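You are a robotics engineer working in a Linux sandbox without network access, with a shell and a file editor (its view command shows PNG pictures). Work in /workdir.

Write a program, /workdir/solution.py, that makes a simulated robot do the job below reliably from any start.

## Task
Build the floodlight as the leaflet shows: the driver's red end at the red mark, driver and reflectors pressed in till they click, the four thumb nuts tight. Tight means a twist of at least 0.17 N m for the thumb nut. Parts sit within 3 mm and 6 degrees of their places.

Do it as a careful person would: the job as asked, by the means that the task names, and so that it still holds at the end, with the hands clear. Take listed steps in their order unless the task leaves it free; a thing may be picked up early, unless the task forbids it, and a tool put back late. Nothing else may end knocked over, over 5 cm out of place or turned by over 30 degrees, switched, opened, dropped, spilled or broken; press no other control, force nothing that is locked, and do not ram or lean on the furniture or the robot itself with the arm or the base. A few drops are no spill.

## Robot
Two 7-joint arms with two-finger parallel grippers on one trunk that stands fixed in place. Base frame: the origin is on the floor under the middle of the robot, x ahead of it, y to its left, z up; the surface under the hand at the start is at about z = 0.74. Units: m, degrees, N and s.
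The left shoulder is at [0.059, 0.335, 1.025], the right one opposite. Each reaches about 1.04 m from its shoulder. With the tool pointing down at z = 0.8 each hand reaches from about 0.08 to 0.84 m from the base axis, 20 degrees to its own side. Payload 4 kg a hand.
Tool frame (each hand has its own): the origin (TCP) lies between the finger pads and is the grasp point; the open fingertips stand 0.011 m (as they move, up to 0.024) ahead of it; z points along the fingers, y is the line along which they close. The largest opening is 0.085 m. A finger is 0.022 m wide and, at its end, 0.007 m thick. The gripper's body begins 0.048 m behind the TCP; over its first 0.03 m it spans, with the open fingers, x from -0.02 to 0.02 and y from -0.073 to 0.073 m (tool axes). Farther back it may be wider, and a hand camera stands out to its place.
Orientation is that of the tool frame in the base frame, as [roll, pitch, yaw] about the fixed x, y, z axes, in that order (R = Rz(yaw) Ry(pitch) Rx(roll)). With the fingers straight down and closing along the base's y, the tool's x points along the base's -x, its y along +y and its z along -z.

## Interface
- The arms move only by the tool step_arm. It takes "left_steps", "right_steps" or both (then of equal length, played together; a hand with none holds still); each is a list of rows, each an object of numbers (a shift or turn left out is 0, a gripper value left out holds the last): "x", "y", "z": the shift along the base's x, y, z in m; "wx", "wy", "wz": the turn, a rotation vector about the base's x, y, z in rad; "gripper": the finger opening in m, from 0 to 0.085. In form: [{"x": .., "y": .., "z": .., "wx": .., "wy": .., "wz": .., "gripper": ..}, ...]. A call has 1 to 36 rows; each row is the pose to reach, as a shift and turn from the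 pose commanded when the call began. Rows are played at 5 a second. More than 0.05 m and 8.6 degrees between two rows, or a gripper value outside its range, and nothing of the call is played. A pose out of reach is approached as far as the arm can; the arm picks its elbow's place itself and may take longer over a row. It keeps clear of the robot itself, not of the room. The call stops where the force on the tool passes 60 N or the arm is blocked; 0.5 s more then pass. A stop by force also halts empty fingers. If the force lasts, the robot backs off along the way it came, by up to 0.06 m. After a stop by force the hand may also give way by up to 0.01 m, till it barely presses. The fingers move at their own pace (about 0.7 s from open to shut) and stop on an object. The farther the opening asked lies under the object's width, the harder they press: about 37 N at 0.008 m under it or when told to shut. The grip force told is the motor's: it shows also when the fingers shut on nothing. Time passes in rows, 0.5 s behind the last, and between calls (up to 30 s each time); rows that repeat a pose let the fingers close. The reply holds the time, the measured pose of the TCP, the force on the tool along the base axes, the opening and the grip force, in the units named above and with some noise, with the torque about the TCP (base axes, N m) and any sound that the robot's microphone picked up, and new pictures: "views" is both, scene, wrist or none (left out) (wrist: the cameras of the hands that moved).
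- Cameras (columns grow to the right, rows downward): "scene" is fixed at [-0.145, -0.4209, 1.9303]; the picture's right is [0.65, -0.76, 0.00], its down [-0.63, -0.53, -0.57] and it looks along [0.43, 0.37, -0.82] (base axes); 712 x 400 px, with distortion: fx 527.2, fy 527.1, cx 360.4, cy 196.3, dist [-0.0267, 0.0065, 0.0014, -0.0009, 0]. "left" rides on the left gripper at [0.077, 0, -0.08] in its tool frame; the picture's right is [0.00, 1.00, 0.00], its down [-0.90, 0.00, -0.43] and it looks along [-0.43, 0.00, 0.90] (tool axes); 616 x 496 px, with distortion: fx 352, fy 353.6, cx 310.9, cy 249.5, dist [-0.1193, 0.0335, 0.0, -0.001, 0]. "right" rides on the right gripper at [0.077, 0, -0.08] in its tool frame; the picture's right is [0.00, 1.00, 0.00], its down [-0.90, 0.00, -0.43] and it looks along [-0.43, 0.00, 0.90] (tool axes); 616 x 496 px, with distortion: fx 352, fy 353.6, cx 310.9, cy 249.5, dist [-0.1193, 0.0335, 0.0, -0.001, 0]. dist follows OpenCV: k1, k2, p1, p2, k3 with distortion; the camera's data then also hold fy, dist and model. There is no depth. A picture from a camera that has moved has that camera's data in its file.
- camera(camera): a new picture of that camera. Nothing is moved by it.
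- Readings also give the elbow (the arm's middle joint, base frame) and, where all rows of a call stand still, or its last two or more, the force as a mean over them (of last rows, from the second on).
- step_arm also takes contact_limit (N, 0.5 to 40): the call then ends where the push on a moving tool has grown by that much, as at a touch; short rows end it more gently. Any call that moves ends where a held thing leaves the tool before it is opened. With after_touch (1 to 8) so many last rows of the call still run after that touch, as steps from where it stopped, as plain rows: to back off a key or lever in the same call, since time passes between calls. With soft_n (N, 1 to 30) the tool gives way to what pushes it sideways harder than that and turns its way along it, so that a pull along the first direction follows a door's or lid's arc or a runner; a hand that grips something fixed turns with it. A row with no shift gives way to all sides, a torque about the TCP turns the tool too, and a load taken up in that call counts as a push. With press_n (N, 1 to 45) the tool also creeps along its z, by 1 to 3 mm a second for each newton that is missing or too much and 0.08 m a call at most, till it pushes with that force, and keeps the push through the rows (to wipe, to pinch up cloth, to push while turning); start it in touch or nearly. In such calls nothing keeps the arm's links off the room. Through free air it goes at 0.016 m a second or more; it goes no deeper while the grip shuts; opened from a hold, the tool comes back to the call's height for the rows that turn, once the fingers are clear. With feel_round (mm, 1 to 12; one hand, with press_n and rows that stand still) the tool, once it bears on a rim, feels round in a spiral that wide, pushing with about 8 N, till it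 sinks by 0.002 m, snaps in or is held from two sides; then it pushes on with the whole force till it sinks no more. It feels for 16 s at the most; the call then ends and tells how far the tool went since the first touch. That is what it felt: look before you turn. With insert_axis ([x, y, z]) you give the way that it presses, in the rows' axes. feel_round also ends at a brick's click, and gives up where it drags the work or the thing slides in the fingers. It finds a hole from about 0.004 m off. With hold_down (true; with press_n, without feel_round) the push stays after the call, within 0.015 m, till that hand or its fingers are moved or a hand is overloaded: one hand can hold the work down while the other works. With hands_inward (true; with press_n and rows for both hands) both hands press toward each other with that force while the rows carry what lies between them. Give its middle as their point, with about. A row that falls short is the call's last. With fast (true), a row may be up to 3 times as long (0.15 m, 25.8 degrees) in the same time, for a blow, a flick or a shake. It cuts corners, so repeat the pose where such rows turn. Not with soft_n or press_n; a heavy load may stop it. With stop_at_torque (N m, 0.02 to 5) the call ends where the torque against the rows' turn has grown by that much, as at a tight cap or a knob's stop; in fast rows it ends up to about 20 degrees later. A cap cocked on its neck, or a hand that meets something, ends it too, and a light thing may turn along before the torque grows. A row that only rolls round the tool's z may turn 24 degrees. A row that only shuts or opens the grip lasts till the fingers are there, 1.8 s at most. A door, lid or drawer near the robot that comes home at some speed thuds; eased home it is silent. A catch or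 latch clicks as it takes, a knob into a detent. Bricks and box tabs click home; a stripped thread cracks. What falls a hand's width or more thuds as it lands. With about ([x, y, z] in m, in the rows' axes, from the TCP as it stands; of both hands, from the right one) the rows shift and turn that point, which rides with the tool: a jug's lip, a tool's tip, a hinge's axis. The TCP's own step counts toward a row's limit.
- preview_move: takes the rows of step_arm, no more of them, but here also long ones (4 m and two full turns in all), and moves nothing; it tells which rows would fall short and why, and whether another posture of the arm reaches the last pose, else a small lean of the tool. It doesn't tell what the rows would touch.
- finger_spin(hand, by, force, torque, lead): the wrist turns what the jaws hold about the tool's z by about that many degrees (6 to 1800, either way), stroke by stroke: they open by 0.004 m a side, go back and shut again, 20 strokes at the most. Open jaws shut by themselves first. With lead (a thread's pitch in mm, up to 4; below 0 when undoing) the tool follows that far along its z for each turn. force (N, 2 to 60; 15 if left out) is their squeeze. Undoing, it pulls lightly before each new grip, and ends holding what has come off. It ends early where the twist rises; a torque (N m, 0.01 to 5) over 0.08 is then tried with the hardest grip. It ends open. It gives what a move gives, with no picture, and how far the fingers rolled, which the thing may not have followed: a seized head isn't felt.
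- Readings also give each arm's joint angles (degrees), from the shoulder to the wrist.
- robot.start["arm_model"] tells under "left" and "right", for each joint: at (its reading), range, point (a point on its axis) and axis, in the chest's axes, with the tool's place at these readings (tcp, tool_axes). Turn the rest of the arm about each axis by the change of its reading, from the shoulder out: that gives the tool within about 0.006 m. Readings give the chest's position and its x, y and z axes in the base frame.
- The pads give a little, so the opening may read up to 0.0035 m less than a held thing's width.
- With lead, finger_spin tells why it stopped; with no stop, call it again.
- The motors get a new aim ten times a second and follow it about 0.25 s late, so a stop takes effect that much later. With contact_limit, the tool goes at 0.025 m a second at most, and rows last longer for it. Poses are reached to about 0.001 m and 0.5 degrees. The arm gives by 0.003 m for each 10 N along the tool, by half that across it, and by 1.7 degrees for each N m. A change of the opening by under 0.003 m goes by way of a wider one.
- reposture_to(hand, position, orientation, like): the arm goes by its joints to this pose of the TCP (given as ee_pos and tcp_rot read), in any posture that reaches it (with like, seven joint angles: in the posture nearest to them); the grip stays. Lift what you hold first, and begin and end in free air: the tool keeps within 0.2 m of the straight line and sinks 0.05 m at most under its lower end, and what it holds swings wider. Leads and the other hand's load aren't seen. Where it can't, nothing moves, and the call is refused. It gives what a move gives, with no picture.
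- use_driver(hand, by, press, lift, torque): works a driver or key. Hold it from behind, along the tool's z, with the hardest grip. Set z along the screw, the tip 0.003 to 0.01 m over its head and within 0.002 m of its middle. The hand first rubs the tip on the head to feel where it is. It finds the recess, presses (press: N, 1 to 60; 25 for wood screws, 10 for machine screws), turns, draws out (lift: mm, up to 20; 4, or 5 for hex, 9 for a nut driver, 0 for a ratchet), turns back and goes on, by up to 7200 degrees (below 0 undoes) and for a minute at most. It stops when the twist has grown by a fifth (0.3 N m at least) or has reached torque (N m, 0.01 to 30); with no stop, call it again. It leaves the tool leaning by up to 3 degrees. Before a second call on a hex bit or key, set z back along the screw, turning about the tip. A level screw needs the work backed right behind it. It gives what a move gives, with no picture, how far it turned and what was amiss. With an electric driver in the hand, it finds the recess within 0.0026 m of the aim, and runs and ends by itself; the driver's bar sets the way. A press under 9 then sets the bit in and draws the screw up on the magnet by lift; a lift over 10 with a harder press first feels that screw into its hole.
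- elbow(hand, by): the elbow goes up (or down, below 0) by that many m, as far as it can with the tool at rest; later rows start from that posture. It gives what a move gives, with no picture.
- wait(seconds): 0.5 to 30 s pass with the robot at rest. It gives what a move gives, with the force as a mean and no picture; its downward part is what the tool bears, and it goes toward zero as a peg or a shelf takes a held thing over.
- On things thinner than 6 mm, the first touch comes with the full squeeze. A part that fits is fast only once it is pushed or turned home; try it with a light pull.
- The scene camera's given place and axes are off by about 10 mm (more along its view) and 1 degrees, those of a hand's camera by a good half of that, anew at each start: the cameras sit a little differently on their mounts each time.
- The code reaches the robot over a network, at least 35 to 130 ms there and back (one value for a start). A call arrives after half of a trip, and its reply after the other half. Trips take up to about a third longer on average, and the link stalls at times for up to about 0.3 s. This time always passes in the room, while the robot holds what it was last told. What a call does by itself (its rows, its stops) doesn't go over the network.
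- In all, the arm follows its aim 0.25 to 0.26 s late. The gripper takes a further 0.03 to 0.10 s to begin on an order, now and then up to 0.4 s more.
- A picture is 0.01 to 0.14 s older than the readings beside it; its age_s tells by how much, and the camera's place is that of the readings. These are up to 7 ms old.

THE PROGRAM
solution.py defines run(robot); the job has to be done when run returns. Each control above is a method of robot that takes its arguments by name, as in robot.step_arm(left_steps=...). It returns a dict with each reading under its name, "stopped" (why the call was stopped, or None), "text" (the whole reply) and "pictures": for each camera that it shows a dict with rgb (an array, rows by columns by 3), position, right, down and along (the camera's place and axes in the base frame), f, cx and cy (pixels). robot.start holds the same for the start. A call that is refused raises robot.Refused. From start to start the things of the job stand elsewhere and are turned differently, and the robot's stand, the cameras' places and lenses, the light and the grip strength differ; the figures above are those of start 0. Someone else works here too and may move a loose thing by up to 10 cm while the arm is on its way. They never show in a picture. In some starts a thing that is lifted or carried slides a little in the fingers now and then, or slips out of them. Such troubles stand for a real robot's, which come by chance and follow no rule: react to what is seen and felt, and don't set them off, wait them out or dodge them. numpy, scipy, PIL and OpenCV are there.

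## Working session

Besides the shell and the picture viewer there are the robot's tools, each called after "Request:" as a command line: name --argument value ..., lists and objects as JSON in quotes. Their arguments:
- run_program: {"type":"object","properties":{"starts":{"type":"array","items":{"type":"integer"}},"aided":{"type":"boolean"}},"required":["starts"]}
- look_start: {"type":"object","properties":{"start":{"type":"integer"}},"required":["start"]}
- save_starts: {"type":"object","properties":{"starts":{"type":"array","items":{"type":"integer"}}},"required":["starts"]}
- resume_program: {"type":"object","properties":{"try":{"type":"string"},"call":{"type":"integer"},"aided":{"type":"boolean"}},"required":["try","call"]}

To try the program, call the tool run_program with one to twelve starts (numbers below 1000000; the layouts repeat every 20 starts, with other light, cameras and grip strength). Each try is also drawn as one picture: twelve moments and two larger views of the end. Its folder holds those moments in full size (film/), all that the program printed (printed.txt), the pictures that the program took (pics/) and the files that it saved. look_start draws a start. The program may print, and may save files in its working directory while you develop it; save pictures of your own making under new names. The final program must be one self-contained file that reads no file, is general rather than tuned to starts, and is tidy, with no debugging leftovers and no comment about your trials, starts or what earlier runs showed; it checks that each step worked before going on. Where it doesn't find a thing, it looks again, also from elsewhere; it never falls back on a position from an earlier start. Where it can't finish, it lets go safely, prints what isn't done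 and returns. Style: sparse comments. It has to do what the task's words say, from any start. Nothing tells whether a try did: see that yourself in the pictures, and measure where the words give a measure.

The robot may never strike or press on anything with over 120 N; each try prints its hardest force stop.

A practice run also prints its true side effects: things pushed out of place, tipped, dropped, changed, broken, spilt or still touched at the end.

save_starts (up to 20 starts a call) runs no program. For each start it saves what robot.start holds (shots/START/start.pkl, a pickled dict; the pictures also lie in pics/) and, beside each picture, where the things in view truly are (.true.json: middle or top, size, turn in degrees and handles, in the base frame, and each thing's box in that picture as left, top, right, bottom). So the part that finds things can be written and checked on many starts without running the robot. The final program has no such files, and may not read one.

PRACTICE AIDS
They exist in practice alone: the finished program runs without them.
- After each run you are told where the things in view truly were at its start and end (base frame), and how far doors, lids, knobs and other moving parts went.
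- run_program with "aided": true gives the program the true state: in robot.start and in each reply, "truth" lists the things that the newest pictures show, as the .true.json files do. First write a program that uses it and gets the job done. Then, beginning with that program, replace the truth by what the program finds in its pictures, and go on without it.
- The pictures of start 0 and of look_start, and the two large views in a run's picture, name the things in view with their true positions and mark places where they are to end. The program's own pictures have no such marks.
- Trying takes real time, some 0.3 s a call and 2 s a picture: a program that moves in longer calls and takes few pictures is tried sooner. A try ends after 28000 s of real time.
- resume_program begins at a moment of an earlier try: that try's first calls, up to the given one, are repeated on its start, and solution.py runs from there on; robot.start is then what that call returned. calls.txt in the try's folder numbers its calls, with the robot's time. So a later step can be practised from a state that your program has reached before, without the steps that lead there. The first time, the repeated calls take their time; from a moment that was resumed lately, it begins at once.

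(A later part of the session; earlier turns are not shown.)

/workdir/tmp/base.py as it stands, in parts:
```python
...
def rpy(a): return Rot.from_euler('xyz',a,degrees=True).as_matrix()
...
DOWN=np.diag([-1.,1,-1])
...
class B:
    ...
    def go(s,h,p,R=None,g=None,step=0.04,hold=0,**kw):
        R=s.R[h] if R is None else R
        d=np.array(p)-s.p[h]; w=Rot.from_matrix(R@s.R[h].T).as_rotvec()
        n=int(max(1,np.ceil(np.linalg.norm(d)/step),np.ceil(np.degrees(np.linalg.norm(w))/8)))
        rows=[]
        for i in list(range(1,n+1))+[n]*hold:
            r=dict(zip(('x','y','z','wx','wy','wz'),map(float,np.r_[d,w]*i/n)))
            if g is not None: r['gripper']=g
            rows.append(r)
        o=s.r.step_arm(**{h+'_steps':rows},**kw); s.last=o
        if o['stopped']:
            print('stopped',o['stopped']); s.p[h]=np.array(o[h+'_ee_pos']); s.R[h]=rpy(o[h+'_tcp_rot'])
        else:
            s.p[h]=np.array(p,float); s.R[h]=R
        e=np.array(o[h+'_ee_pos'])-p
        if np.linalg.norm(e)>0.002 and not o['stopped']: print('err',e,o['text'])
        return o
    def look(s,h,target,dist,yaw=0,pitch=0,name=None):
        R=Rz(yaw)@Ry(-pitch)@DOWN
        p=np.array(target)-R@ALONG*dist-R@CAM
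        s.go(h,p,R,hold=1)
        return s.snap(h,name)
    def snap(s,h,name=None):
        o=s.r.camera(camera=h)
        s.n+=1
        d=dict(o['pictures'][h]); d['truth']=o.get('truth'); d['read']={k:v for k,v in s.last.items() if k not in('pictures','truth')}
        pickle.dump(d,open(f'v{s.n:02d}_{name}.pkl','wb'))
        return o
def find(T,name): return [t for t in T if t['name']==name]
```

Request:
run_program --starts '[0]' --aided true

```text
start 0: the program ran to its end; ended at 59 s after 53 calls; force stops 0; side effects: none; picture: runs/002_start0/film.png
truly, at the start (base frame, m): floodlight housing middle [0.363, 0.185, 0.772], turned 4.0 degrees; led module middle [0.445, -0.021, 0.759], turned -90.0 degrees; led module middle [0.444, -0.093, 0.759], turned -90.0 degrees; led module middle [0.444, -0.165, 0.759], turned -90.0 degrees; seal frame middle [0.342, 0.429, 0.76], turned -75.0 degrees; glazed cover middle [0.501, 0.471, 0.778], turned -75.0 degrees; led driver middle [0.373, -0.113, 0.758], turned -99.0 degrees; reflector cup middle [0.369, -0.021, 0.755], turned 90.0 degrees; reflector cup middle [0.366, -0.286, 0.749], turned 167.0 degrees; reflector cup middle [0.621, -0.139, 0.749], turned 123.0 degrees; thumb nut middle [0.333, 0.057, 0.748], turned -43.0 degrees; thumb nut middle [0.32, -0.018, 0.754], turned -164.0 degrees; thumb nut middle [0.259, -0.061, 0.754], turned 18.0 degrees; thumb nut middle [0.253, -0.171, 0.754], turned 68.0 degrees; address label middle [0.545, -0.395, 0.815], turned -90.0 degrees; label feeder middle [0.571, -0.395, 0.777], turned -90.0 degrees
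truly, at the end (base frame, m): floodlight housing middle [0.363, 0.185, 0.772], turned 4.0 degrees; led module middle [0.445, -0.021, 0.759], turned -90.0 degrees; led module middle [0.444, -0.093, 0.759], turned -90.0 degrees; led module middle [0.444, -0.165, 0.759], turned -90.0 degrees; seal frame middle [0.342, 0.429, 0.76], turned -75.0 degrees; glazed cover middle [0.501, 0.471, 0.778], turned -75.0 degrees; led driver middle [0.373, -0.113, 0.758], turned -99.0 degrees; reflector cup middle [0.369, -0.021, 0.755], turned 90.0 degrees; reflector cup middle [0.366, -0.286, 0.749], turned 167.0 degrees; reflector cup middle [0.621, -0.139, 0.749], turned 123.0 degrees; thumb nut middle [0.333, 0.057, 0.748], turned -43.0 degrees; thumb nut middle [0.32, -0.018, 0.754], turned -164.0 degrees; thumb nut middle [0.259, -0.061, 0.754], turned 18.0 degrees; floodlight cover board middle [0.416, 0.449, 0.749], turned -75.0 degrees; floodlight parts board middle [0.404, -0.093, 0.747], turned -90.0 degrees
es: [[1.0, 0.0, 0.0], [0.0, 1.0, 0.0], [0.0, 0.0, 1.0]]
err [-0.00255784  0.0339     -0.00040684] t: 39.2
left_ee_pos: [0.3216, 0.4629, 0.8781]
left_tcp_rot: [-179.7, 0.3, -179.9]
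left_ft_force: [0.3, -0.3, -0.5]
left_moment: [0.03, 0.02, -0.02]
left_finger_gap: 0.0851
left_gripper_force: 0.0
left_joint angles: [-80.1, 62.2, -101.1, 126.7, 61.3, 81.4, 132.6]
left_elbow: [0.1104, 0.6952, 1.226]
right_ee_pos: [0.4694, -0.2739, 1.0721]
right_tcp_rot: [-180.0, 0.0, 180.0]
right_ft_force: [0.7, 0.3, -0.1]
right_moment: [-0.03, -0.01, 0.0]
right_finger_gap: 0.0851
right_gripper_force: 0.1
right_joint angles: [-38.1, 32.2, -77.9, 83.7, 31.5, 88.9, 141.7]
right_elbow: [0.2262, -0.4733, 1.3819]
left joints allow a turn about the tool's z of: [60.0, -360.0]
chest position: [0.0001, 0.0001, 1.0248]
chest axes: [[1.0, 0.0001, 0.0], [-0.0001, 1.0, 0.0], [0.0, 0.0, 1.0]]
err [-0.00195784  0.0347     -0.00170684] t: 41.1
left_ee_pos: [0.4812, 0.5057, 0.8948]
left_tcp_rot: [-179.8, 0.2, -179.9]
left_ft_force: [0.8, 0.1, 0.7]
left_moment: [-0.01, -0.02, 0.0]
left_finger_gap: 0.0851
left_gripper_force: 0.0
left_joint angles: [-64.0, 65.9, -92.0, 96.2, 65.7, 89.0, 147.4]
left_elbow: [0.2162, 0.6779, 1.2002]
right_ee_pos: [0.4694, -0.2742, 1.0722]
right_tcp_rot: [-180.0, 0.1, 180.0]
right_ft_force: [0.2, -0.1, -0.8]
right_moment: [0.0, 0.01, 0.0]
right_finger_gap: 0.0851
right_gripper_force: 0.1
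right_joint angles: [-38.1, 32.2, -77.9, 83.7, 31.5, 88.9, 141.7]
right_elbow: [0.2262, -0.4733, 1.3819]
left joints allow a turn about the tool's z of: [30.0, -360.0]
chest position: [0.0001, 0.0001, 1.0248]
chest axes: [[1.0, -0.0001, 0.0], [0.0001, 1.0, 0.0], [0.0, 0.0, 1.0]]
err [-0.00144636  0.0324     -0.00036325] t: 42.9
left_ee_pos: [0.4333, 0.5034, 0.8775]
left_tcp_rot: [-179.8, 25.5, -179.7]
left_ft_force: [-0.5, 0.5, -0.8]
left_moment: [-0.02, 0.0, 0.02]
left_finger_gap: 0.0851
left_gripper_force: 0.0
left_joint angles: [-86.0, 69.6, -100.5, 128.6, 86.3, 67.2, 131.7]
left_elbow: [0.0763, 0.7212, 1.1756]
right_ee_pos: [0.4693, -0.2739, 1.0721]
right_tcp_rot: [-180.0, 0.0, 180.0]
right_ft_force: [0.3, -0.1, -0.1]
right_moment: [-0.01, -0.03, 0.03]
right_finger_gap: 0.0851
right_gripper_force: 0.1
right_joint angles: [-38.1, 32.2, -77.8, 83.7, 31.5, 88.9, 141.7]
right_elbow: [0.2262, -0.4733, 1.3819]
left joints allow a turn about the tool's z of: [40.0, -360.0]
chest position: [0.0, 0.0001, 1.0248]
chest axes: [[1.0, 0.0001, 0.0001], [-0.0001, 1.0, 0.0], [-0.0001, 0.0, 1.0]]
```

```bash
cd /workdir; ls runs/002_start0 runs/002_start0/pics | head -80 | tr '\n' ' '; grep -n -E "^err|stopped|dict_keys|leaflet" runs/002_start0/printed.txt | cut -c1-600; head -c 1500 runs/002_start0/calls.txt; grep -m1 -A22 -E "^err|stopped" runs/002_start0/printed.txt
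```

```text
runs/002_start0: calls.txt film film.png pics printed.txt solution.py v01_leaf.pkl v02_leaf.pkl v03_leaf.pkl v04_leaf.pkl v05_leaf.pkl v06_leaf.pkl v07_leaf.pkl v08_leaf.pkl v09_leaf.pkl v10_leaf.pkl v11_hous.pkl v12_hous.pkl v13_hous.pkl v14_hous.pkl v15_hous.pkl v16_seal.pkl v17_cover.pkl v18_cover.pkl v19_leddriver.pkl v20_leddriver.pkl v21_ledmodule.pkl v22_ledmodule.pkl v23_reflectorcup.pkl v24_reflectorcup.pkl v25_thumbnut.pkl v26_thumbnut.pkl  runs/002_start0/pics: 000_left.json 000_left.png 000_right.json 000_right.png 000_scene.json 000_scene.png 002_left.json 002_left.png 004_left.json 004_left.png 007_left.json 007_left.png 009_left.json 009_left.png 011_left.json 011_left.png 014_left.json 014_left.png 016_left.json 016_left.png 018_left.json 018_left.png 021_left.json 021_left.png 023_left.json 023_left.png 027_left.json 027_left.png 029_left.json 029_left.png 032_left.json 032_left.png 034_left.json 034_left.png 037_left.json 037_left.png 039_left.json 039_left.png 042_left.json 042_left.png 044_left.json 044_left.png 046_right.json 046_right.png 049_right.json 2:err [-0.00166076 -0.0011     -0.0008436 ] t: 1.6
22:dict_keys(['stopped', 'text', 'taken', 'truth', 'pictures'])
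44:[{'name': 'floodlight leaflet', 'centre': [0.763, 0.143, 0.873], 'size': [0.42, 0.193, 0.265], 'yaw': -91.0, 'tilt': 0, 'foot_top_z': [0.74, 1.005]}]
45:err [-0.00069397 -0.0015     -0.00145093] t: 3.9
65:err [-0.00319397  0.0318     -0.00205093] t: 7.6
86:err [-0.00349397  0.035      -0.00205093] t: 10.6
106:err [-0.00219397  0.0311     -0.00145093] t: 12.5
126:err [-0.00319397  0.031      -0.00115093] t: 14.2
146:err [-0.00479397  0.0322     -0.00025093] t: 16.7
166:err [-0.00399397  0.0335     -0.00065093] t: 18.6
186:err [-0.00259397  0.0317      0.00084907] t: 20.5
206:err [-0.0029  0.0319  0.0013] t: 22.9
226:err [-0.00263127  0.033      -0.00044277] t: 24.5
246:err [-0.00187986  0.0332     -0.00136076] t: 26.2
266:err [-0.0022      0.03377986 -0.00126076] t: 29.6
286:err [-0.00237986  0.033      -0.00176076] t: 32.9
306:err [-0.00209894  0.03278007 -0.00126076] t: 36.1
326:err [-0.00255784  0.0339     -0.00040684] t: 39.2
346:err [-0.00195784  0.0347     -0.00170684] t: 41.1
366:err [-0.00144636  0.0324     -0.00036325] t: 42.9
1 1.6 s step_arm
2 1.7 s camera
3 3.9 s step_arm
4 4.1 s camera
5 5.8 s step_arm
6 6.0 s camera
7 7.6 s step_arm
8 7.7 s camera
9 10.6 s step_arm
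10 10.7 s camera
11 12.5 s step_arm
12 12.6 s camera
13 14.2 s step_arm
14 14.3 s camera
15 16.7 s step_arm
16 16.8 s camera
17 18.6 s step_arm
18 18.7 s camera
19 20.5 s step_arm
20 20.6 s camera
21 22.9 s step_arm
22 24.5 s step_arm
23 24.6 s camera
24 26.2 s step_arm
25 26.3 s camera
26 29.6 s step_arm
27 29.7 s camera
28 32.9 s step_arm
29 33.0 s camera
30 36.1 s step_arm
31 36.2 s camera
32 39.2 s step_arm
33 39.3 s camera
34 41.1 s step_arm
35 41.2 s camera
36 42.9 s step_arm
37 43.0 s camera
38 45.4 s step_arm
39 45.5 s camera
40 47.5 s step_arm
41 47.5 s camera
42 49.6 s step_arm
43 49.7 s camera
44 51.4 s step_arm
45 51.5 s camera
46 53.1 s step_arm
47 53.2 s camera
48 54.9 s step_arm
49 55.0 s camera
50 56.7 s step_arm
51 56.8 s camera
52 58.5 s step_arm
53 58.6 s camera
err [-0.00166076 -0.0011     -0.0008436 ] t: 1.6
left_ee_pos: [0.524, 0.1589, 1.058]
left_tcp_rot: [-179.7, 24.9, -179.8]
left_ft_force: [-0.7, 0.5, 0.0]
left_moment: [-0.01, 0.02, 0.05]
left_finger_gap: 0.0851
left_gripper_force: 0.2
left_joint angles: [-8.7, 15.2, -45.1, 96.9, 30.0, 53.9, 132.5]
left_elbow: [0.1689, 0.3525, 1.4325]
right_ee_pos: [0.4695, -0.2741, 1.0721]
right_tcp_rot: [-180.0, 0.0, 180.0]
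right_ft_force: [-0.3, 0.1, -0.3]
right_moment: [0.0, -0.04, 0.01]
right_finger_gap: 0.0851
right_gripper_force: 0.0
right_joint angles: [-38.1, 32.3, -77.9, 83.7, 31.5, 88.9, 141.7]
right_elbow: [0.2261, -0.4737, 1.3859]
left joints allow a turn about the tool's z of: [70.0, -320.0]
chest position: [0.0001, 0.0001, 1.0248]
chest axes: [[1.0, 0.0, 0.0], [0.0, 1.0, 0.0], [0.0, 0.0, 1.0]]
dict_keys(['stopped', 'text', 'taken', 'truth', 'pictures'])
taken
t: 1.6
```

```bash
cd /workdir; sed -n 65,85p runs/002_start0/printed.txt | grep -v ^right; cat > tmp/mv.py <<'E'
import sys,pickle,cv2,numpy as np
out=sys.argv[1]; cols=int(sys.argv[2]); sc=float(sys.argv[3]); ims=[]
for f in sys.argv[4:]:
    im=pickle.load(open(f,'rb'))['rgb'][:,:,::-1].copy() if f.endswith('pkl') else cv2.imread(f)
    im=cv2.resize(im,None,fx=sc,fy=sc,interpolation=cv2.INTER_CUBIC if sc>1 else cv2.INTER_AREA)
    if ims and im.shape!=ims[0].shape: im=cv2.resize(im,ims[0].shape[1::-1])
    cv2.putText(im,f.split('/')[-1],(5,15),0,0.5,(0,0,255),1)
    ims.append(im)
while len(ims)%cols: ims.append(ims[0]*0)
cv2.imwrite(out,np.vstack([np.hstack(ims[k:k+cols]) for k in range(0,len(ims),cols)]))
E
python3 tmp/mv.py tmp/a.png 1 2 runs/002_start0/v01*; python3 tmp/mv.py tmp/b.png 2 1.2 runs/002_start0/v0[2-5]*
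```

```text
err [-0.00319397  0.0318     -0.00205093] t: 7.6
left_ee_pos: [0.7419, 0.0448, 1.0408]
left_tcp_rot: [-179.7, 15.3, -179.8]
left_ft_force: [-0.4, -0.2, 0.1]
left_moment: [0.0, -0.01, 0.01]
left_finger_gap: 0.0851
left_gripper_force: 0.0
left_joint angles: [24.6, 64.0, -31.3, 3.2, 37.2, 99.3, 155.4]
left_elbow: [0.4022, 0.1791, 1.2131]
left hand out of reach, approached as far as the arm can: row 4 (row 4: joint 4 at its end (1 is at the shoulder); short by 0.033 m and 0.0 degrees)
left joints allow a turn about the tool's z of: [20.0, -330.0]
chest position: [0.0001, 0.0001, 1.0248]
chest axes: [[1.0, -0.0001, 0.0], [0.0001, 1.0, 0.0], [0.0, 0.0, 1.0]]
```

View /workdir/tmp/a.png

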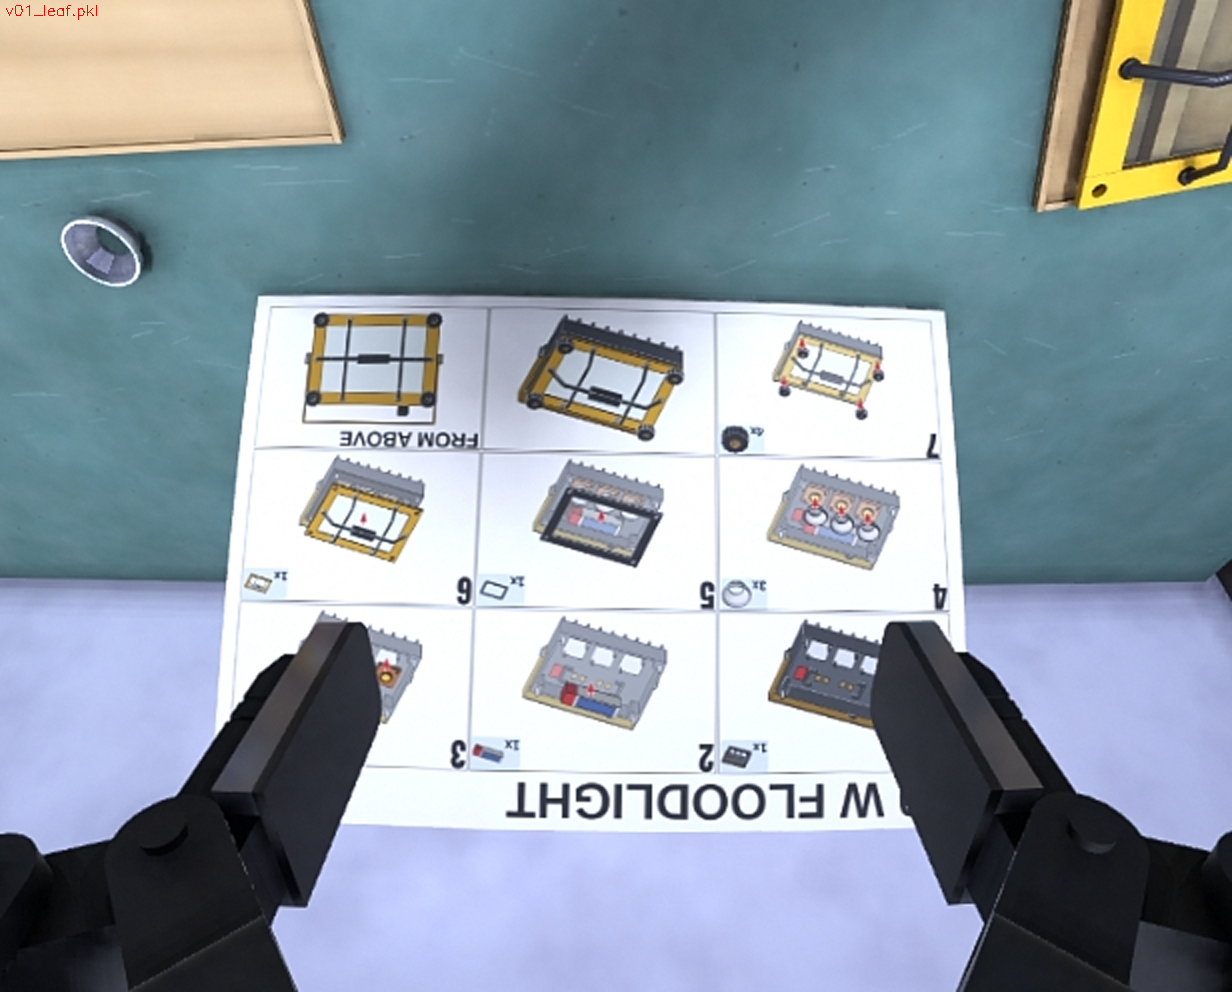

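View /workdir/tmp/b.png

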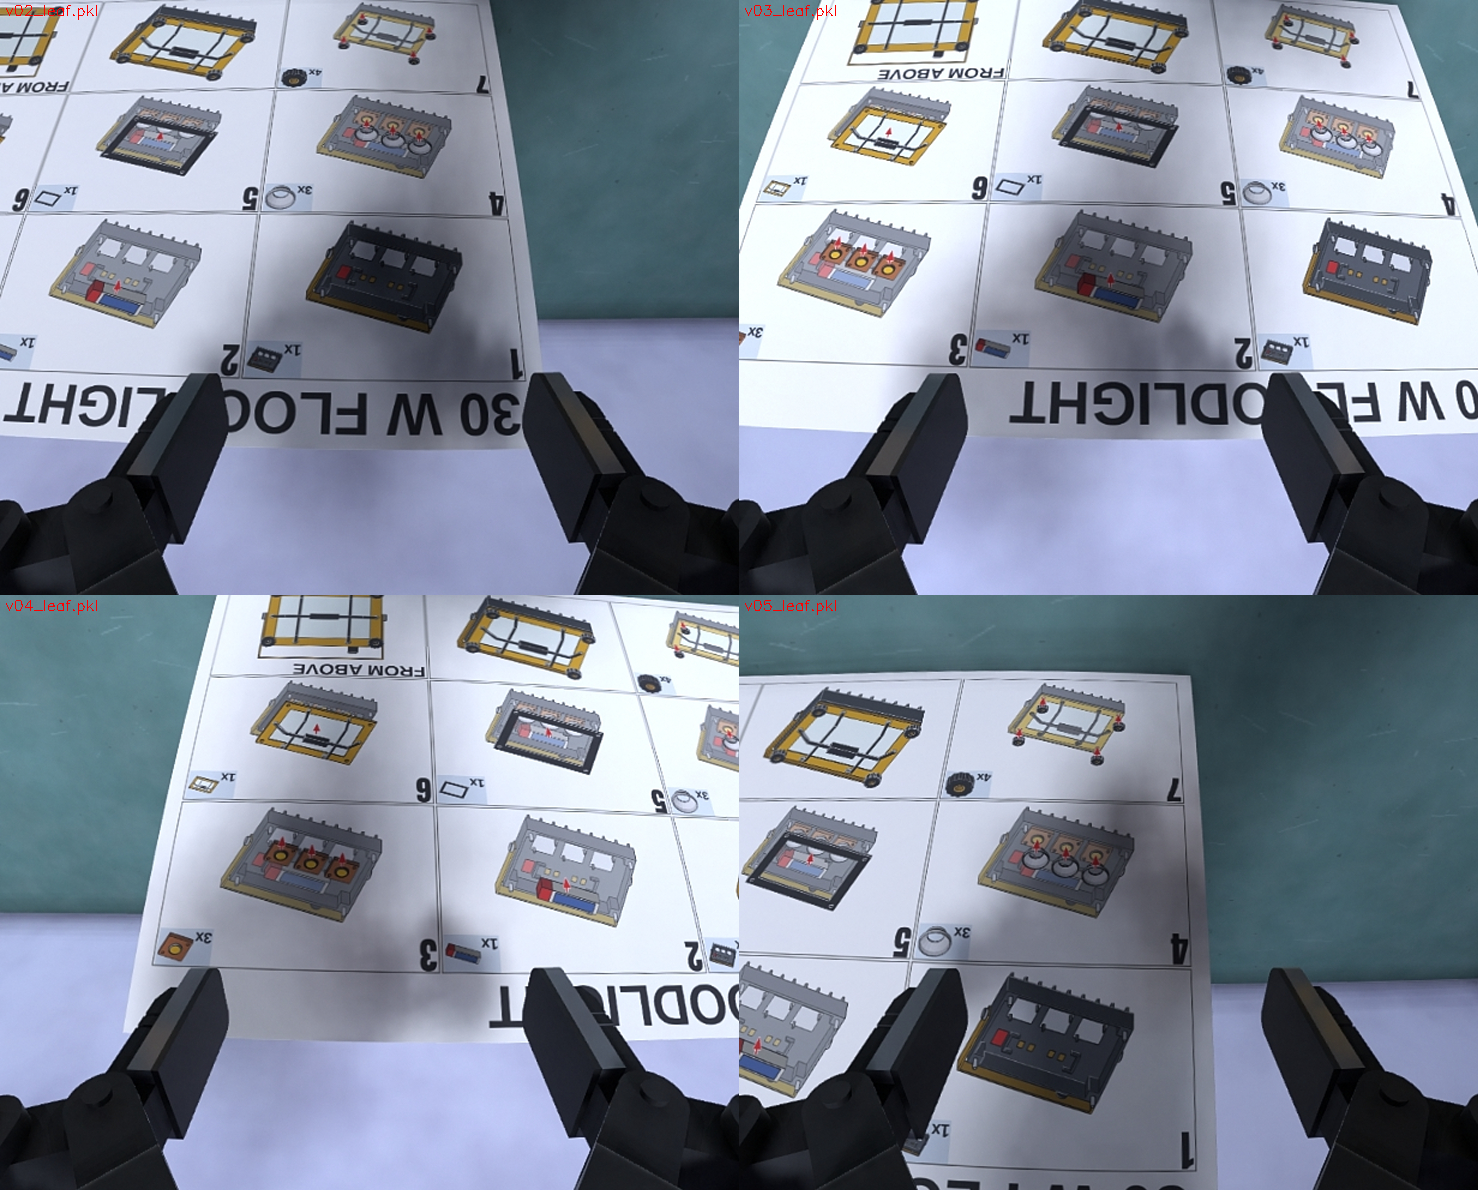

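```bash
cd /workdir; python3 tmp/mv.py tmp/a.png 2 1.25 runs/002_start0/v1[1235]*; python3 tmp/mv.py tmp/b.png 2 1 runs/002_start0/v1[6789]* runs/002_start0/v2[26]*
```

```text
(no output)
```

View /workdir/tmp/a.png

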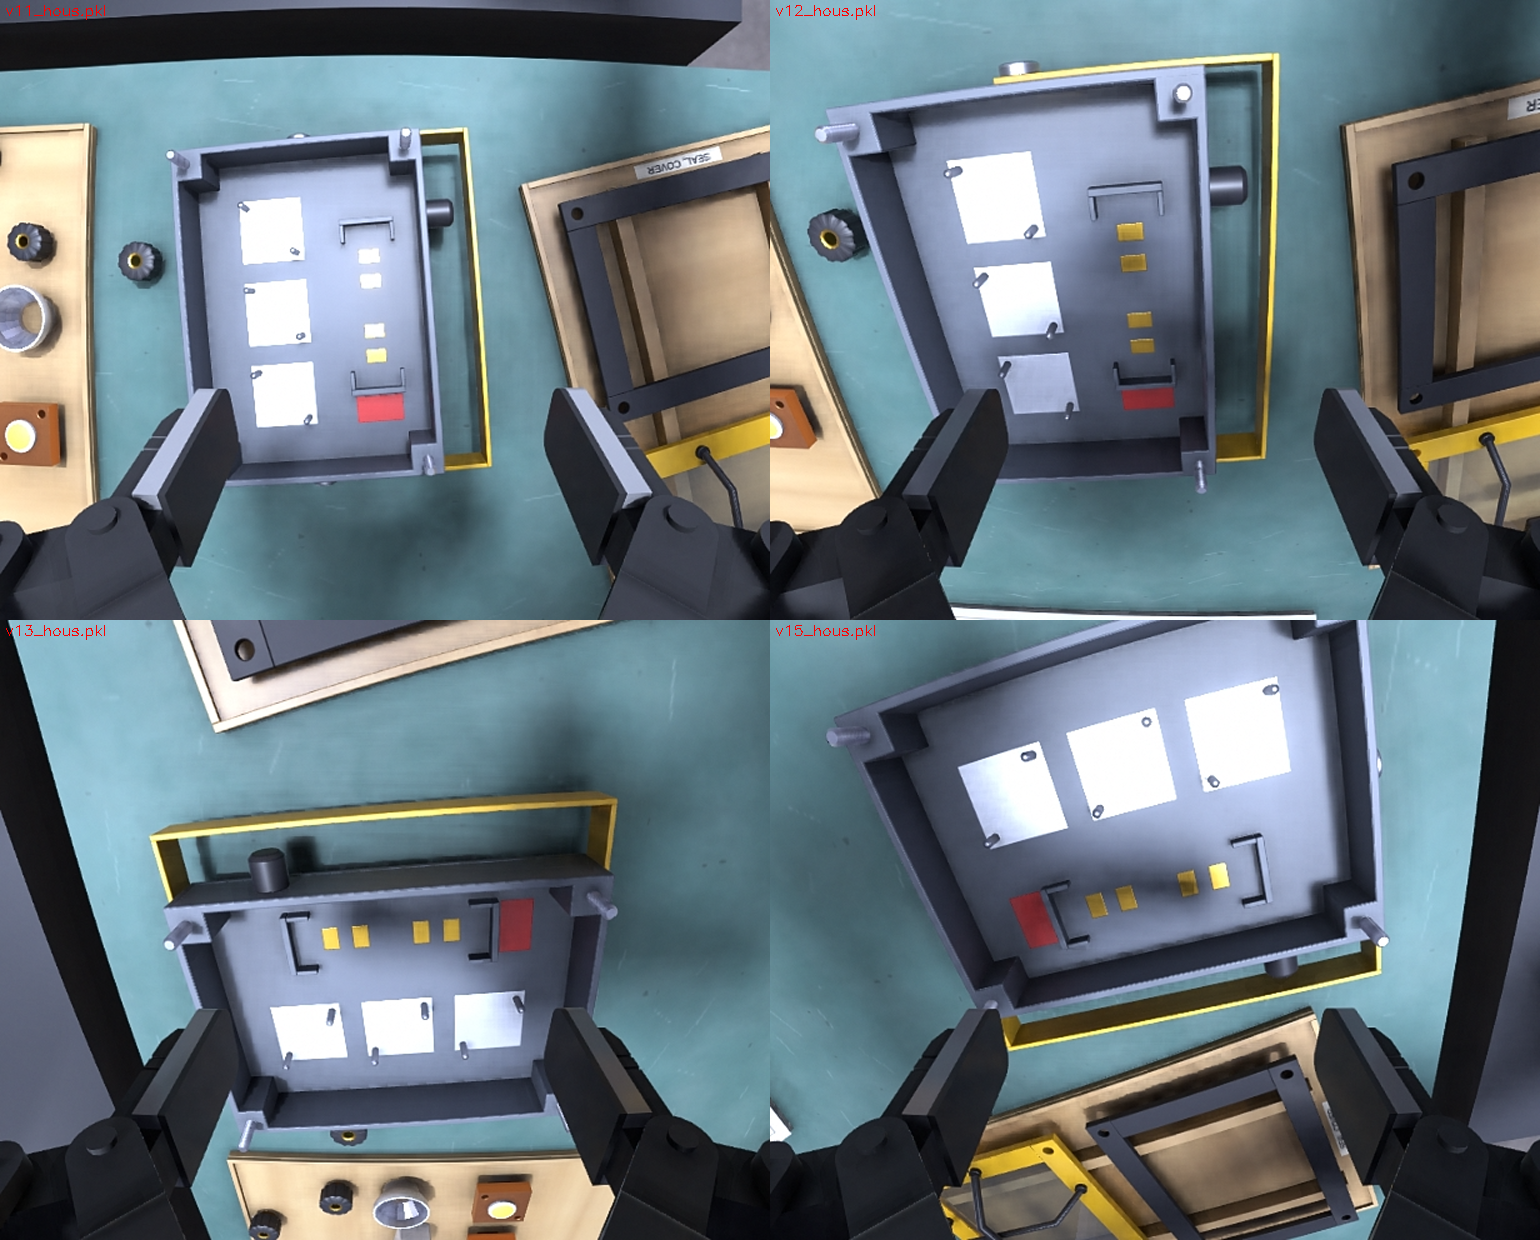

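View /workdir/tmp/b.png

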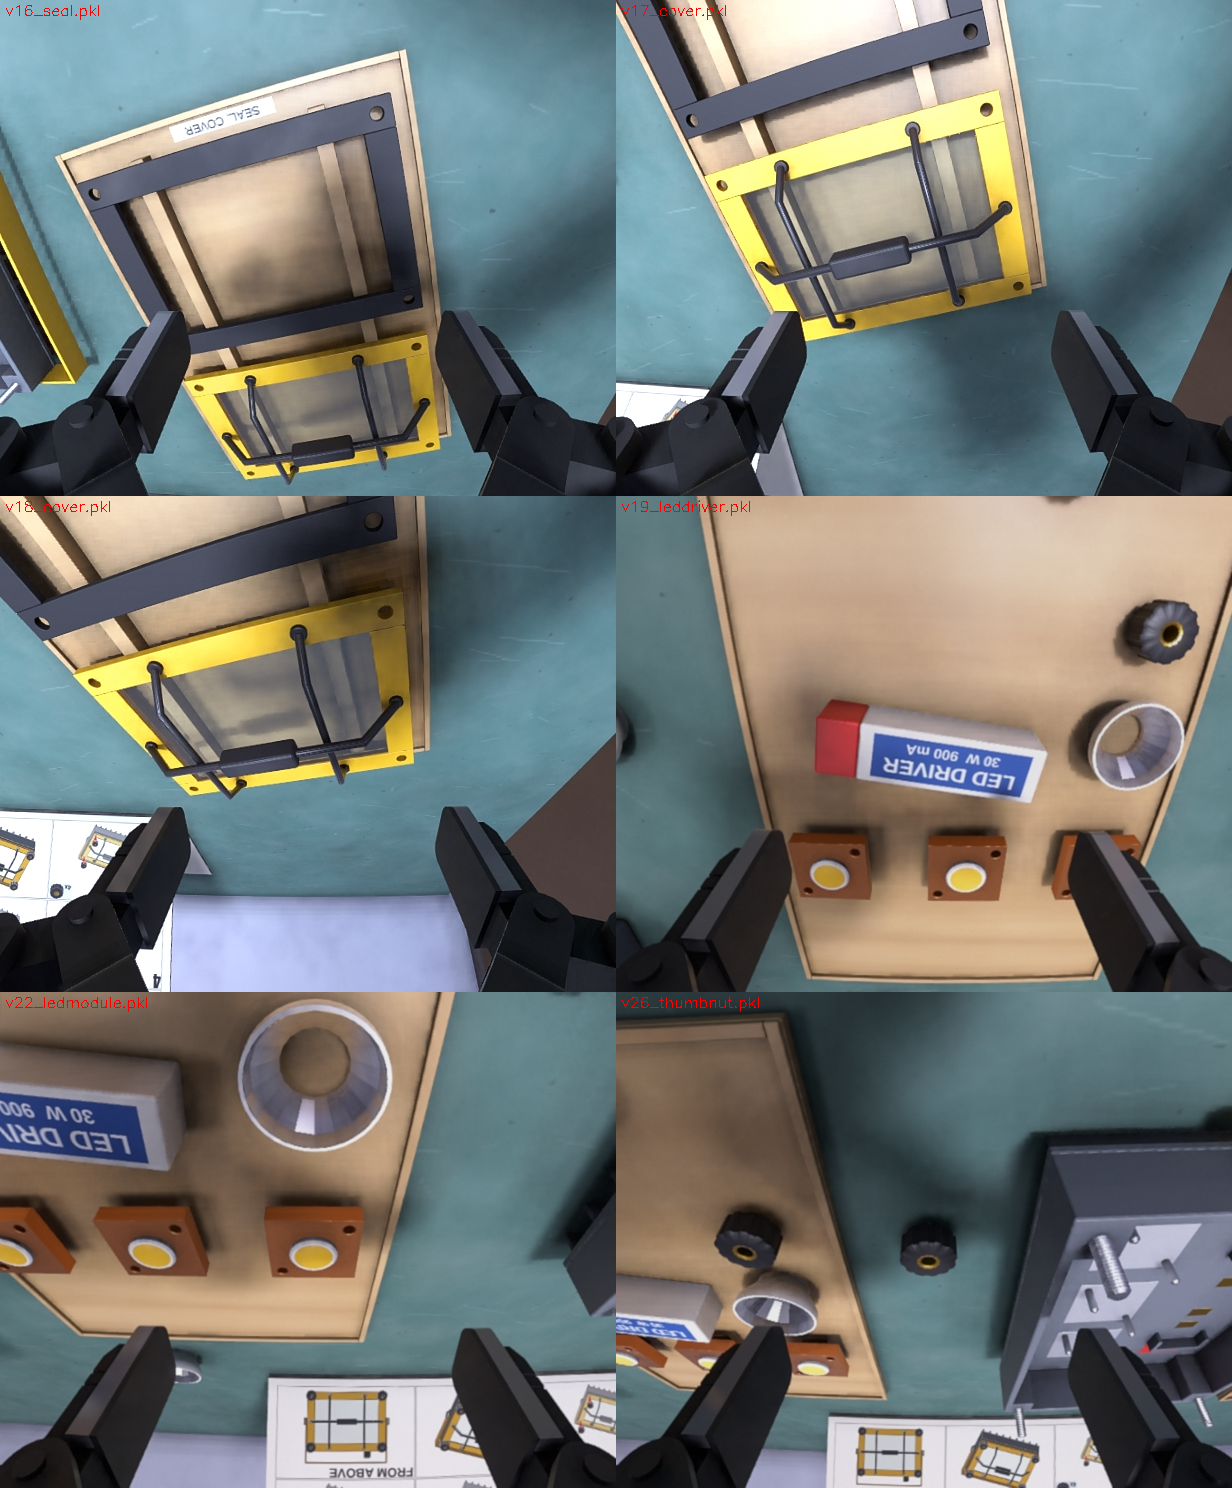

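```bash
cd /workdir
python3 - <<'E'
import pickle,cv2,numpy as np
ims=[]
for i in range(20):
    s=pickle.load(open(f'shots/{i}/start.pkl','rb'))
    im=s['pictures']['left' if i%2==0 else 'right']['rgb'][:330,:,::-1].copy()
    im=cv2.resize(im,None,fx=.62,fy=.62,interpolation=cv2.INTER_AREA); cv2.putText(im,str(i),(5,20),0,.7,(0,0,255),2); ims.append(im)
cv2.imwrite('tmp/a.png',np.vstack([np.hstack(ims[k:k+4]) for k in range(0,20,4)]))
E
```

```text
(no output)
```

View /workdir/tmp/a.png

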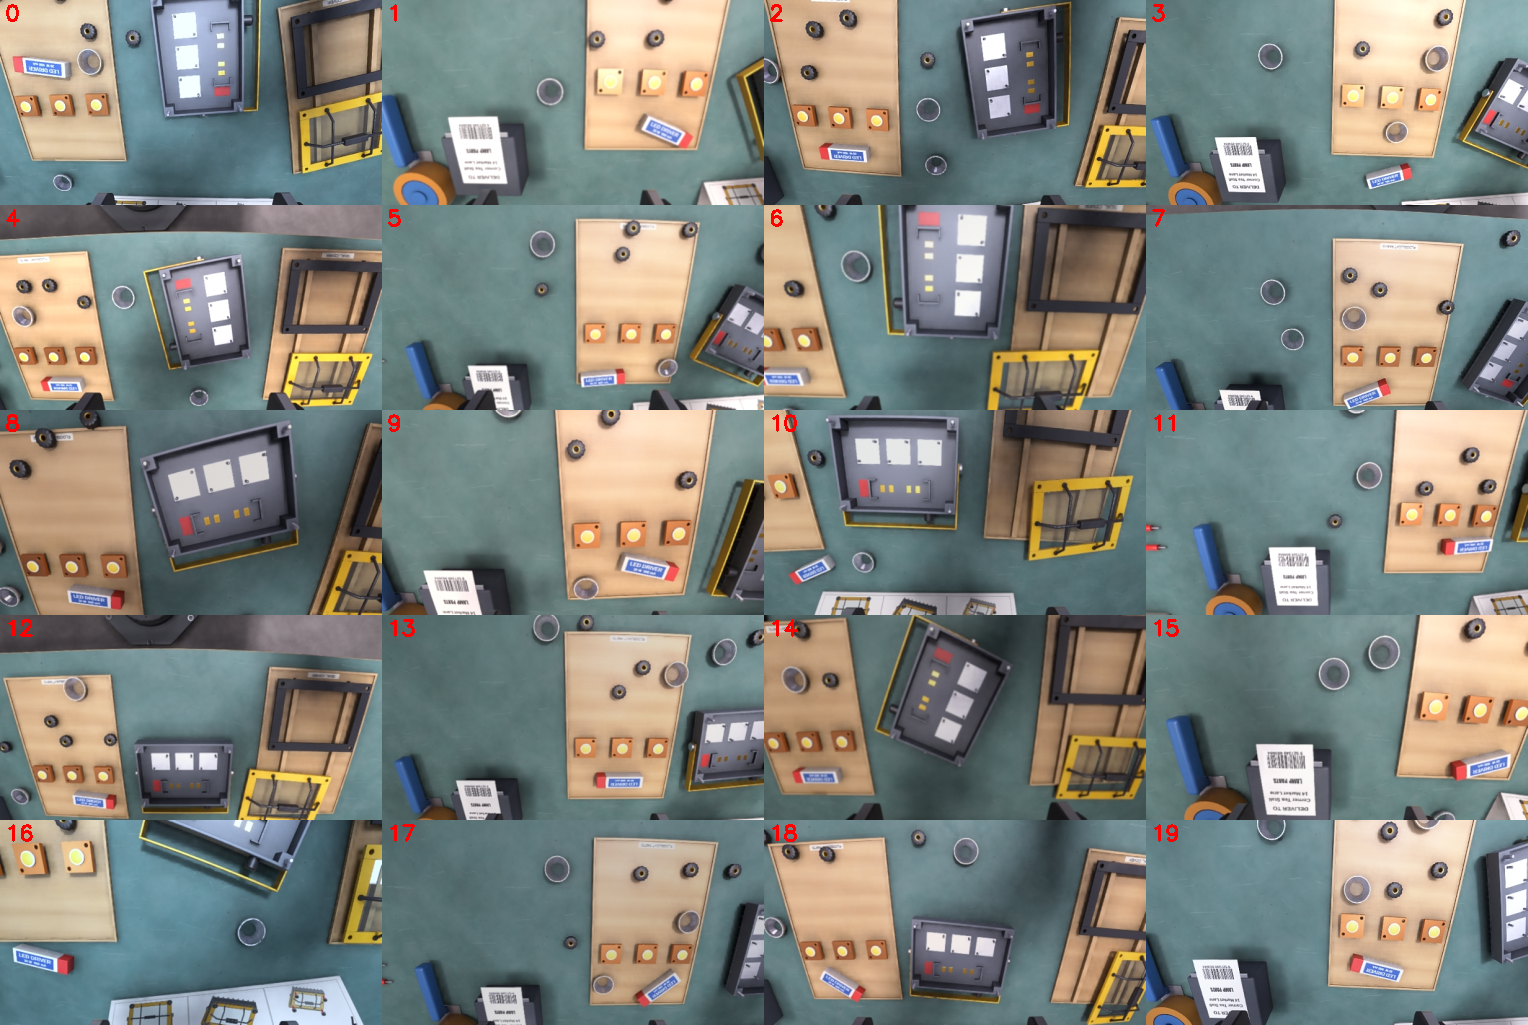

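```bash
cd /workdir; sed -i "s/print('err',e,o\['text'\])/print('err',e.round(4),[l for l in o['text'].split('\\\\n') if 'reach' in l])/" tmp/base.py; cat tmp/base.py > solution.py; cat >> solution.py <<'E'
def run(robot):
    b=B(robot); T=robot.start['truth']
    H=np.array(find(T,'floodlight housing')[0]['centre'])
    def rep(tag,o,h='left'):
        print(tag,o['t'],((np.array(o[h+'_ee_pos'])-b.p[h])*1000).round(1),np.degrees(Rot.from_matrix(rpy(o[h+'_tcp_rot'])@b.R[h].T).as_rotvec()).round(2),o[h+'_joint angles'])
    b.go('right',[0.35,-0.5,1.05])
    for p in ([0.5,0.16,1.0],[0.35,0.2,0.95],[0.352,0.2,0.95],[0.3525,0.2,0.95]):
        rep('go',b.go('left',p))
        for i in range(2): rep('  w',robot.wait(seconds=0.5))
    for yaw in (0,45,90,135,180,225,270):
        b.look('left',H,0.2,yaw,0,'hous'); rep('look',b.last)
    for yaw in (270,180,90,0):
        b.look('left',H,0.19,yaw,-25,'hous'); rep('look',b.last)
    for n,d in (('seal frame',0.2),('glazed cover',0.2),('led module',0.16),('reflector cup',0.16),('led driver',0.16),('thumb nut',0.17)):
        for yaw,pit in ((0,-20),(0,15),(90,0),(180,0),(270,0),(135,0)):
            b.look('left',find(T,n)[0]['centre'],d,yaw,pit,n.replace(' ',''))
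        rep('look',b.last)
    b.go('left',[0.5,-0.1,0.9],DOWN)
    for g in (0.085,0.06,0.04,0.025,0.012,0.0):
        b.go('left',b.p['left'],g=g,hold=3); b.snap('left','g%d'%(g*1000)); print(b.last['left_finger_gap'])
    b.snap('scene','scene')
E
```

```text
(no output)
```

Request:
run_program --starts '[0]' --aided true

```text
start 0: the program ran to its end; ended at 169 s after 121 calls; force stops 0; side effects: none; picture: runs/003_start0/film.png
truly, at the start (base frame, m): floodlight housing middle [0.363, 0.185, 0.772], turned 4.0 degrees; led module middle [0.445, -0.021, 0.759], turned -90.0 degrees; led module middle [0.444, -0.093, 0.759], turned -90.0 degrees; led module middle [0.444, -0.165, 0.759], turned -90.0 degrees; seal frame middle [0.342, 0.429, 0.76], turned -75.0 degrees; glazed cover middle [0.501, 0.471, 0.778], turned -75.0 degrees; led driver middle [0.373, -0.113, 0.758], turned -99.0 degrees; reflector cup middle [0.369, -0.021, 0.755], turned 90.0 degrees; reflector cup middle [0.366, -0.286, 0.749], turned 167.0 degrees; reflector cup middle [0.621, -0.139, 0.749], turned 123.0 degrees; thumb nut middle [0.333, 0.057, 0.748], turned -43.0 degrees; thumb nut middle [0.32, -0.018, 0.754], turned -164.0 degrees; thumb nut middle [0.259, -0.061, 0.754], turned 18.0 degrees; thumb nut middle [0.253, -0.171, 0.754], turned 68.0 degrees; address label middle [0.545, -0.395, 0.815], turned -90.0 degrees; label feeder middle [0.571, -0.395, 0.777], turned -90.0 degrees
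truly, at the end (base frame, m): floodlight housing middle [0.363, 0.185, 0.772], turned 4.0 degrees; led module middle [0.445, -0.021, 0.759], turned -90.0 degrees; led module middle [0.444, -0.093, 0.759], turned -90.0 degrees; led module middle [0.444, -0.165, 0.759], turned -90.0 degrees; seal frame middle [0.342, 0.429, 0.76], turned -75.0 degrees; glazed cover middle [0.501, 0.471, 0.778], turned -75.0 degrees; led driver middle [0.373, -0.113, 0.758], turned -99.0 degrees; reflector cup middle [0.369, -0.021, 0.755], turned 90.0 degrees; reflector cup middle [0.366, -0.286, 0.749], turned 167.0 degrees; reflector cup middle [0.621, -0.139, 0.749], turned 123.0 degrees; thumb nut middle [0.333, 0.057, 0.748], turned -43.0 degrees; thumb nut middle [0.32, -0.018, 0.754], turned -164.0 degrees; thumb nut middle [0.259, -0.061, 0.754], turned 18.0 degrees; thumb nut middle [0.253, -0.171, 0.754], turned 68.0 degrees; floodlight parts board middle [0.404, -0.093, 0.747], turned -90.0 degrees; address label middle [0.545, -0.395, 0.815], turned -90.0 degrees
as the arm can: row 3 (row 3: joint 4 at its end (1 is at the shoulder); short by 0.002 m and 3.0 degrees)']
err [ 0.0311 -0.1961  0.009 ] ['left hand out of reach, approached as far as the arm can: row 1 (row 1: joint 4 at its end (1 is at the shoulder); short by 0.002 m and 4.0 degrees)']
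err [ 0.0323 -0.1953  0.0088] []
look 94.2 [  32.3 -195.3    8.8] [ -9.89  -5.73 -14.9 ] [69.2, 58.0, 42.0, 63.9, -44.9, 61.7, 33.5]
err [ 0.0398 -0.1941  0.0103] ['left hand out of reach, approached as far as the arm can: row 14 (row 14: joint 4 at its end (1 is at the shoulder); short by 0.002 m and 6.0 degrees)']
err [ 0.04   -0.194   0.0113] []
err [ 0.0397 -0.1933  0.0109] []
err [ 0.0397 -0.1933  0.0116] []
err [ 0.0398 -0.1942  0.0107] []
err [ 0.0403 -0.1939  0.0117] []
look 114.9 [  40.3 -193.9   11.7] [-2.26 -9.55 14.28] [86.7, 62.8, 61.1, 67.9, -48.8, 68.1, -0.9]
err [ 0.0311 -0.1738  0.0117] ['left hand out of reach, approached as far as the arm can: row 14 (row 14: joint 4 at its end (1 is at the shoulder); short by 0.003 m and 3.0 degrees)']
err [ 0.0302 -0.1737  0.012 ] []
err [ 0.0309 -0.1736  0.0117] []
err [ 0.0344 -0.1693  0.0111] ['left hand out of reach, approached as far as the arm can: row 8 (row 8: joint 4 at its end (1 is at the shoulder); short by 0.002 m and 4.0 degrees)']
err [ 0.0257 -0.1595  0.0111] ['left hand out of reach, approached as far as the arm can: row 1 (row 1: joint 4 at its end (1 is at the shoulder); short by 0.003 m and 4.0 degrees)']
err [ 0.0251 -0.1598  0.0116] []
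look 133.5 [  25.1 -159.8   11.6] [ -9.54 -10.3  -80.1 ] [77.9, 59.0, 45.9, 64.1, -51.1, 63.5, 94.5]
err [ 0.0223 -0.1645  0.0117] ['left hand out of reach, approached as far as the arm can: row 17 (row 17: joint 6, 7 at its end (1 is at the shoulder); short by 0.004 m and 4.0 degrees)']
err [ 0.0232 -0.1646  0.0117] []
err [ 0.0227 -0.1626  0.0116] []
err [ 0.0232 -0.164   0.0114] []
err [ 0.0233 -0.1641  0.0117] []
err [ 0.0231 -0.1634  0.0116] []
look 155.0 [  23.1 -163.4   11.6] [ -8.04 -10.02 -75.88] [13.2, 68.9, -83.0, 98.8, 76.6, 70.4, 10.5]
err [-0.0265 -0.1152 -0.0123] ['left hand out of reach, approached as far as the arm can: row 13 (row 13: joint 4 at its end (1 is at the shoulder); short by 0.016 m and 8.0 degrees)']
err [-0.0265 -0.1153 -0.0122] []
0.0851
err [-0.0266 -0.1153 -0.0122] []
0.0604
err [-0.0266 -0.1153 -0.0122] []
0.0404
err [-0.0265 -0.1153 -0.0122] []
0.0252
err [-0.0265 -0.1153 -0.0122] []
0.0121
err [-0.0265 -0.1153 -0.0122] []
0.0
```

```bash
cd /workdir; head -42 runs/003_start0/printed.txt | sed 's/left hand out of reach, approached as far as the arm can//' | grep -v '\[\]$' | cut -c1-200; python3 tmp/mv.py tmp/a.png 9 0.28 runs/003_start0/v*pkl
```

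```text
go 3.4 [-0.4 -1.   0. ] [ 0.   0.2 -0. ] [-6.2, 31.2, -44.9, 82.6, 22.1, 75.4, 139.8]
  w 4.5 [-0.7 -0.6  0.3] [0. 0. 0.] [-6.3, 31.0, -45.0, 82.9, 22.1, 75.2, 139.8]
  w 5.6 [-0.6 -0.6  0.2] [0. 0. 0.] [-6.3, 31.0, -45.0, 82.9, 22.1, 75.2, 139.8]
go 7.2 [ 0.7  0.4 -1. ] [ 0.  -0.2  0. ] [-19.0, 14.2, -51.2, 115.9, 13.5, 55.6, 141.0]
  w 8.4 [ 0.8  0.4 -0.8] [0. 0. 0.] [-19.0, 14.4, -51.1, 115.7, 13.5, 55.9, 141.1]
  w 9.5 [ 0.8  0.4 -0.8] [0. 0. 0.] [-19.0, 14.4, -51.1, 115.7, 13.5, 55.9, 141.1]
go 10.3 [ 0.4  0.5 -0.9] [0. 0. 0.] [-18.9, 14.6, -51.0, 115.5, 13.6, 56.0, 141.0]
  w 11.4 [ 0.3  0.4 -0.8] [0. 0. 0.] [-18.9, 14.6, -51.0, 115.5, 13.6, 56.0, 141.0]
  w 12.5 [ 0.3  0.4 -0.8] [0. 0. 0.] [-18.9, 14.6, -51.0, 115.5, 13.6, 56.0, 141.0]
go 13.3 [ 0.3 -0.3 -0.8] [0. 0. 0.] [-18.7, 14.7, -51.0, 115.4, 13.8, 56.0, 140.8]
  w 14.4 [ 0.3 -0.4 -0.8] [0. 0. 0.] [-18.7, 14.7, -51.0, 115.4, 13.8, 56.0, 140.8]
  w 15.6 [ 0.3 -0.4 -0.8] [0. 0. 0.] [-18.7, 14.7, -51.0, 115.4, 13.8, 56.0, 140.8]
look 16.8 [ 1.2 -1.6 -0.3] [0.  0.  0.1] [-7.6, 24.6, -44.2, 121.5, 25.0, 43.2, 127.3]
look 18.9 [ 0.5 -0.9  0.3] [ 0.07  0.21 -0.1 ] [1.9, 22.1, -32.1, 120.8, 17.4, 41.8, 89.9]
look 21.1 [ 0.4 -0.1 -0.1] [-0.1 -0.   0.1] [10.8, 20.7, -20.2, 120.2, 10.7, 40.8, 51.9]
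look 23.2 [-0.8 -0.6  0.1] [ 0.14 -0.14  0.  ] [19.3, 19.9, -8.7, 119.9, 4.9, 40.4, 13.7]
look 25.4 [-0.1 -0.5  0.2] [-0.3  0.1  0.2] [26.3, 19.4, 2.2, 120.2, -1.6, 40.4, -23.3]
look 27.5 [ 0.3 -0.6  0.5] [0. 0. 0.] [34.6, 19.0, 13.4, 121.2, -6.6, 40.5, -61.8]
look 29.7 [-0.2  0.1  0.6] [-0.1 -0.1  0.1] [43.5, 18.7, 24.6, 123.0, -11.9, 40.3, -100.9]
look 31.4 [ 0.3  0.1 -0.1] [ 0.   -0.09  0.06] [67.8, 35.9, 32.8, 107.4, 1.3, 57.0, -128.5]
err [ 0.003  -0.0022  0.0002] [': row 12 (row 12: joint 4 at its end (1 is at the shoulder); short by 0.004 m and 7.0 degrees)']
look 35.3 [ 3.  -2.2  0.2] [ 0.01 -0.2   6.6 ] [49.7, 14.5, 1.2, 145.1, 75.8, 20.8, -127.3]
err [-0.0274 -0.0346  0.0007] [': row 2 (row 2: joint 4 at its end (1 is at the shoulder); short by 0.004 m and 8.0 degrees)']
look 39.3 [-27.4 -34.6   0.7] [ 0.24  0.23 89.3 ] [-10.9, 45.6, -85.9, 145.0, 85.5, 68.5, -133.7]
err [-0.059  -0.0024  0.0018] [': row 1 (row 1: joint 4 at its end (1 is at the shoulder); short by 0.001 m and 4.0 degrees)']
look 40.3 [-59.   -2.4   1.8] [  0.73  -0.87 175.35] [-12.7, 44.9, -85.9, 144.8, 86.2, 66.3, -128.5]
err [-0.0294 -0.2446  0.0012] [': row 1 (row 1: joint 4 at its end (1 is at the shoulder); short by 0.034 m and 1.0 degrees)']
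err [ 0.0314 -0.2448  0.0054] [': row 1 (row 1: joint 4 at its end (1 is at the shoulder); short by 0.013 m and 7.0 degrees)']
err [ 0.0333 -0.2474  0.0066] [': row 9 (row 9: joint 6, 7 at its end (1 is at the shoulder); short by 0.001 m and 4.0 degrees)']
look 55.8 [  32.8 -247.4    6. ] [  6.09 -11.28 148.64] [81.4, 59.4, 92.2, 114.3, -51.7, 76.9, -75.2]
err [ 0.0328 -0.2467  0.0054] [': row 11 (row 11: joint 6, 7 at its end (1 is at the shoulder); short by 0.001 m and 9.0 degrees)']
look 76.2 [  33.3 -247.1    5.5] [  4.46 -11.25 131.73] [58.4, 59.9, 82.5, 90.1, -51.2, 78.7, -60.6]
err [ 0.0349 -0.2109  0.0088] [': row 16 (row 16: joint 4 at its end (1 is at the shoulder); short by 0.007 m and 2.0 degrees)']
```

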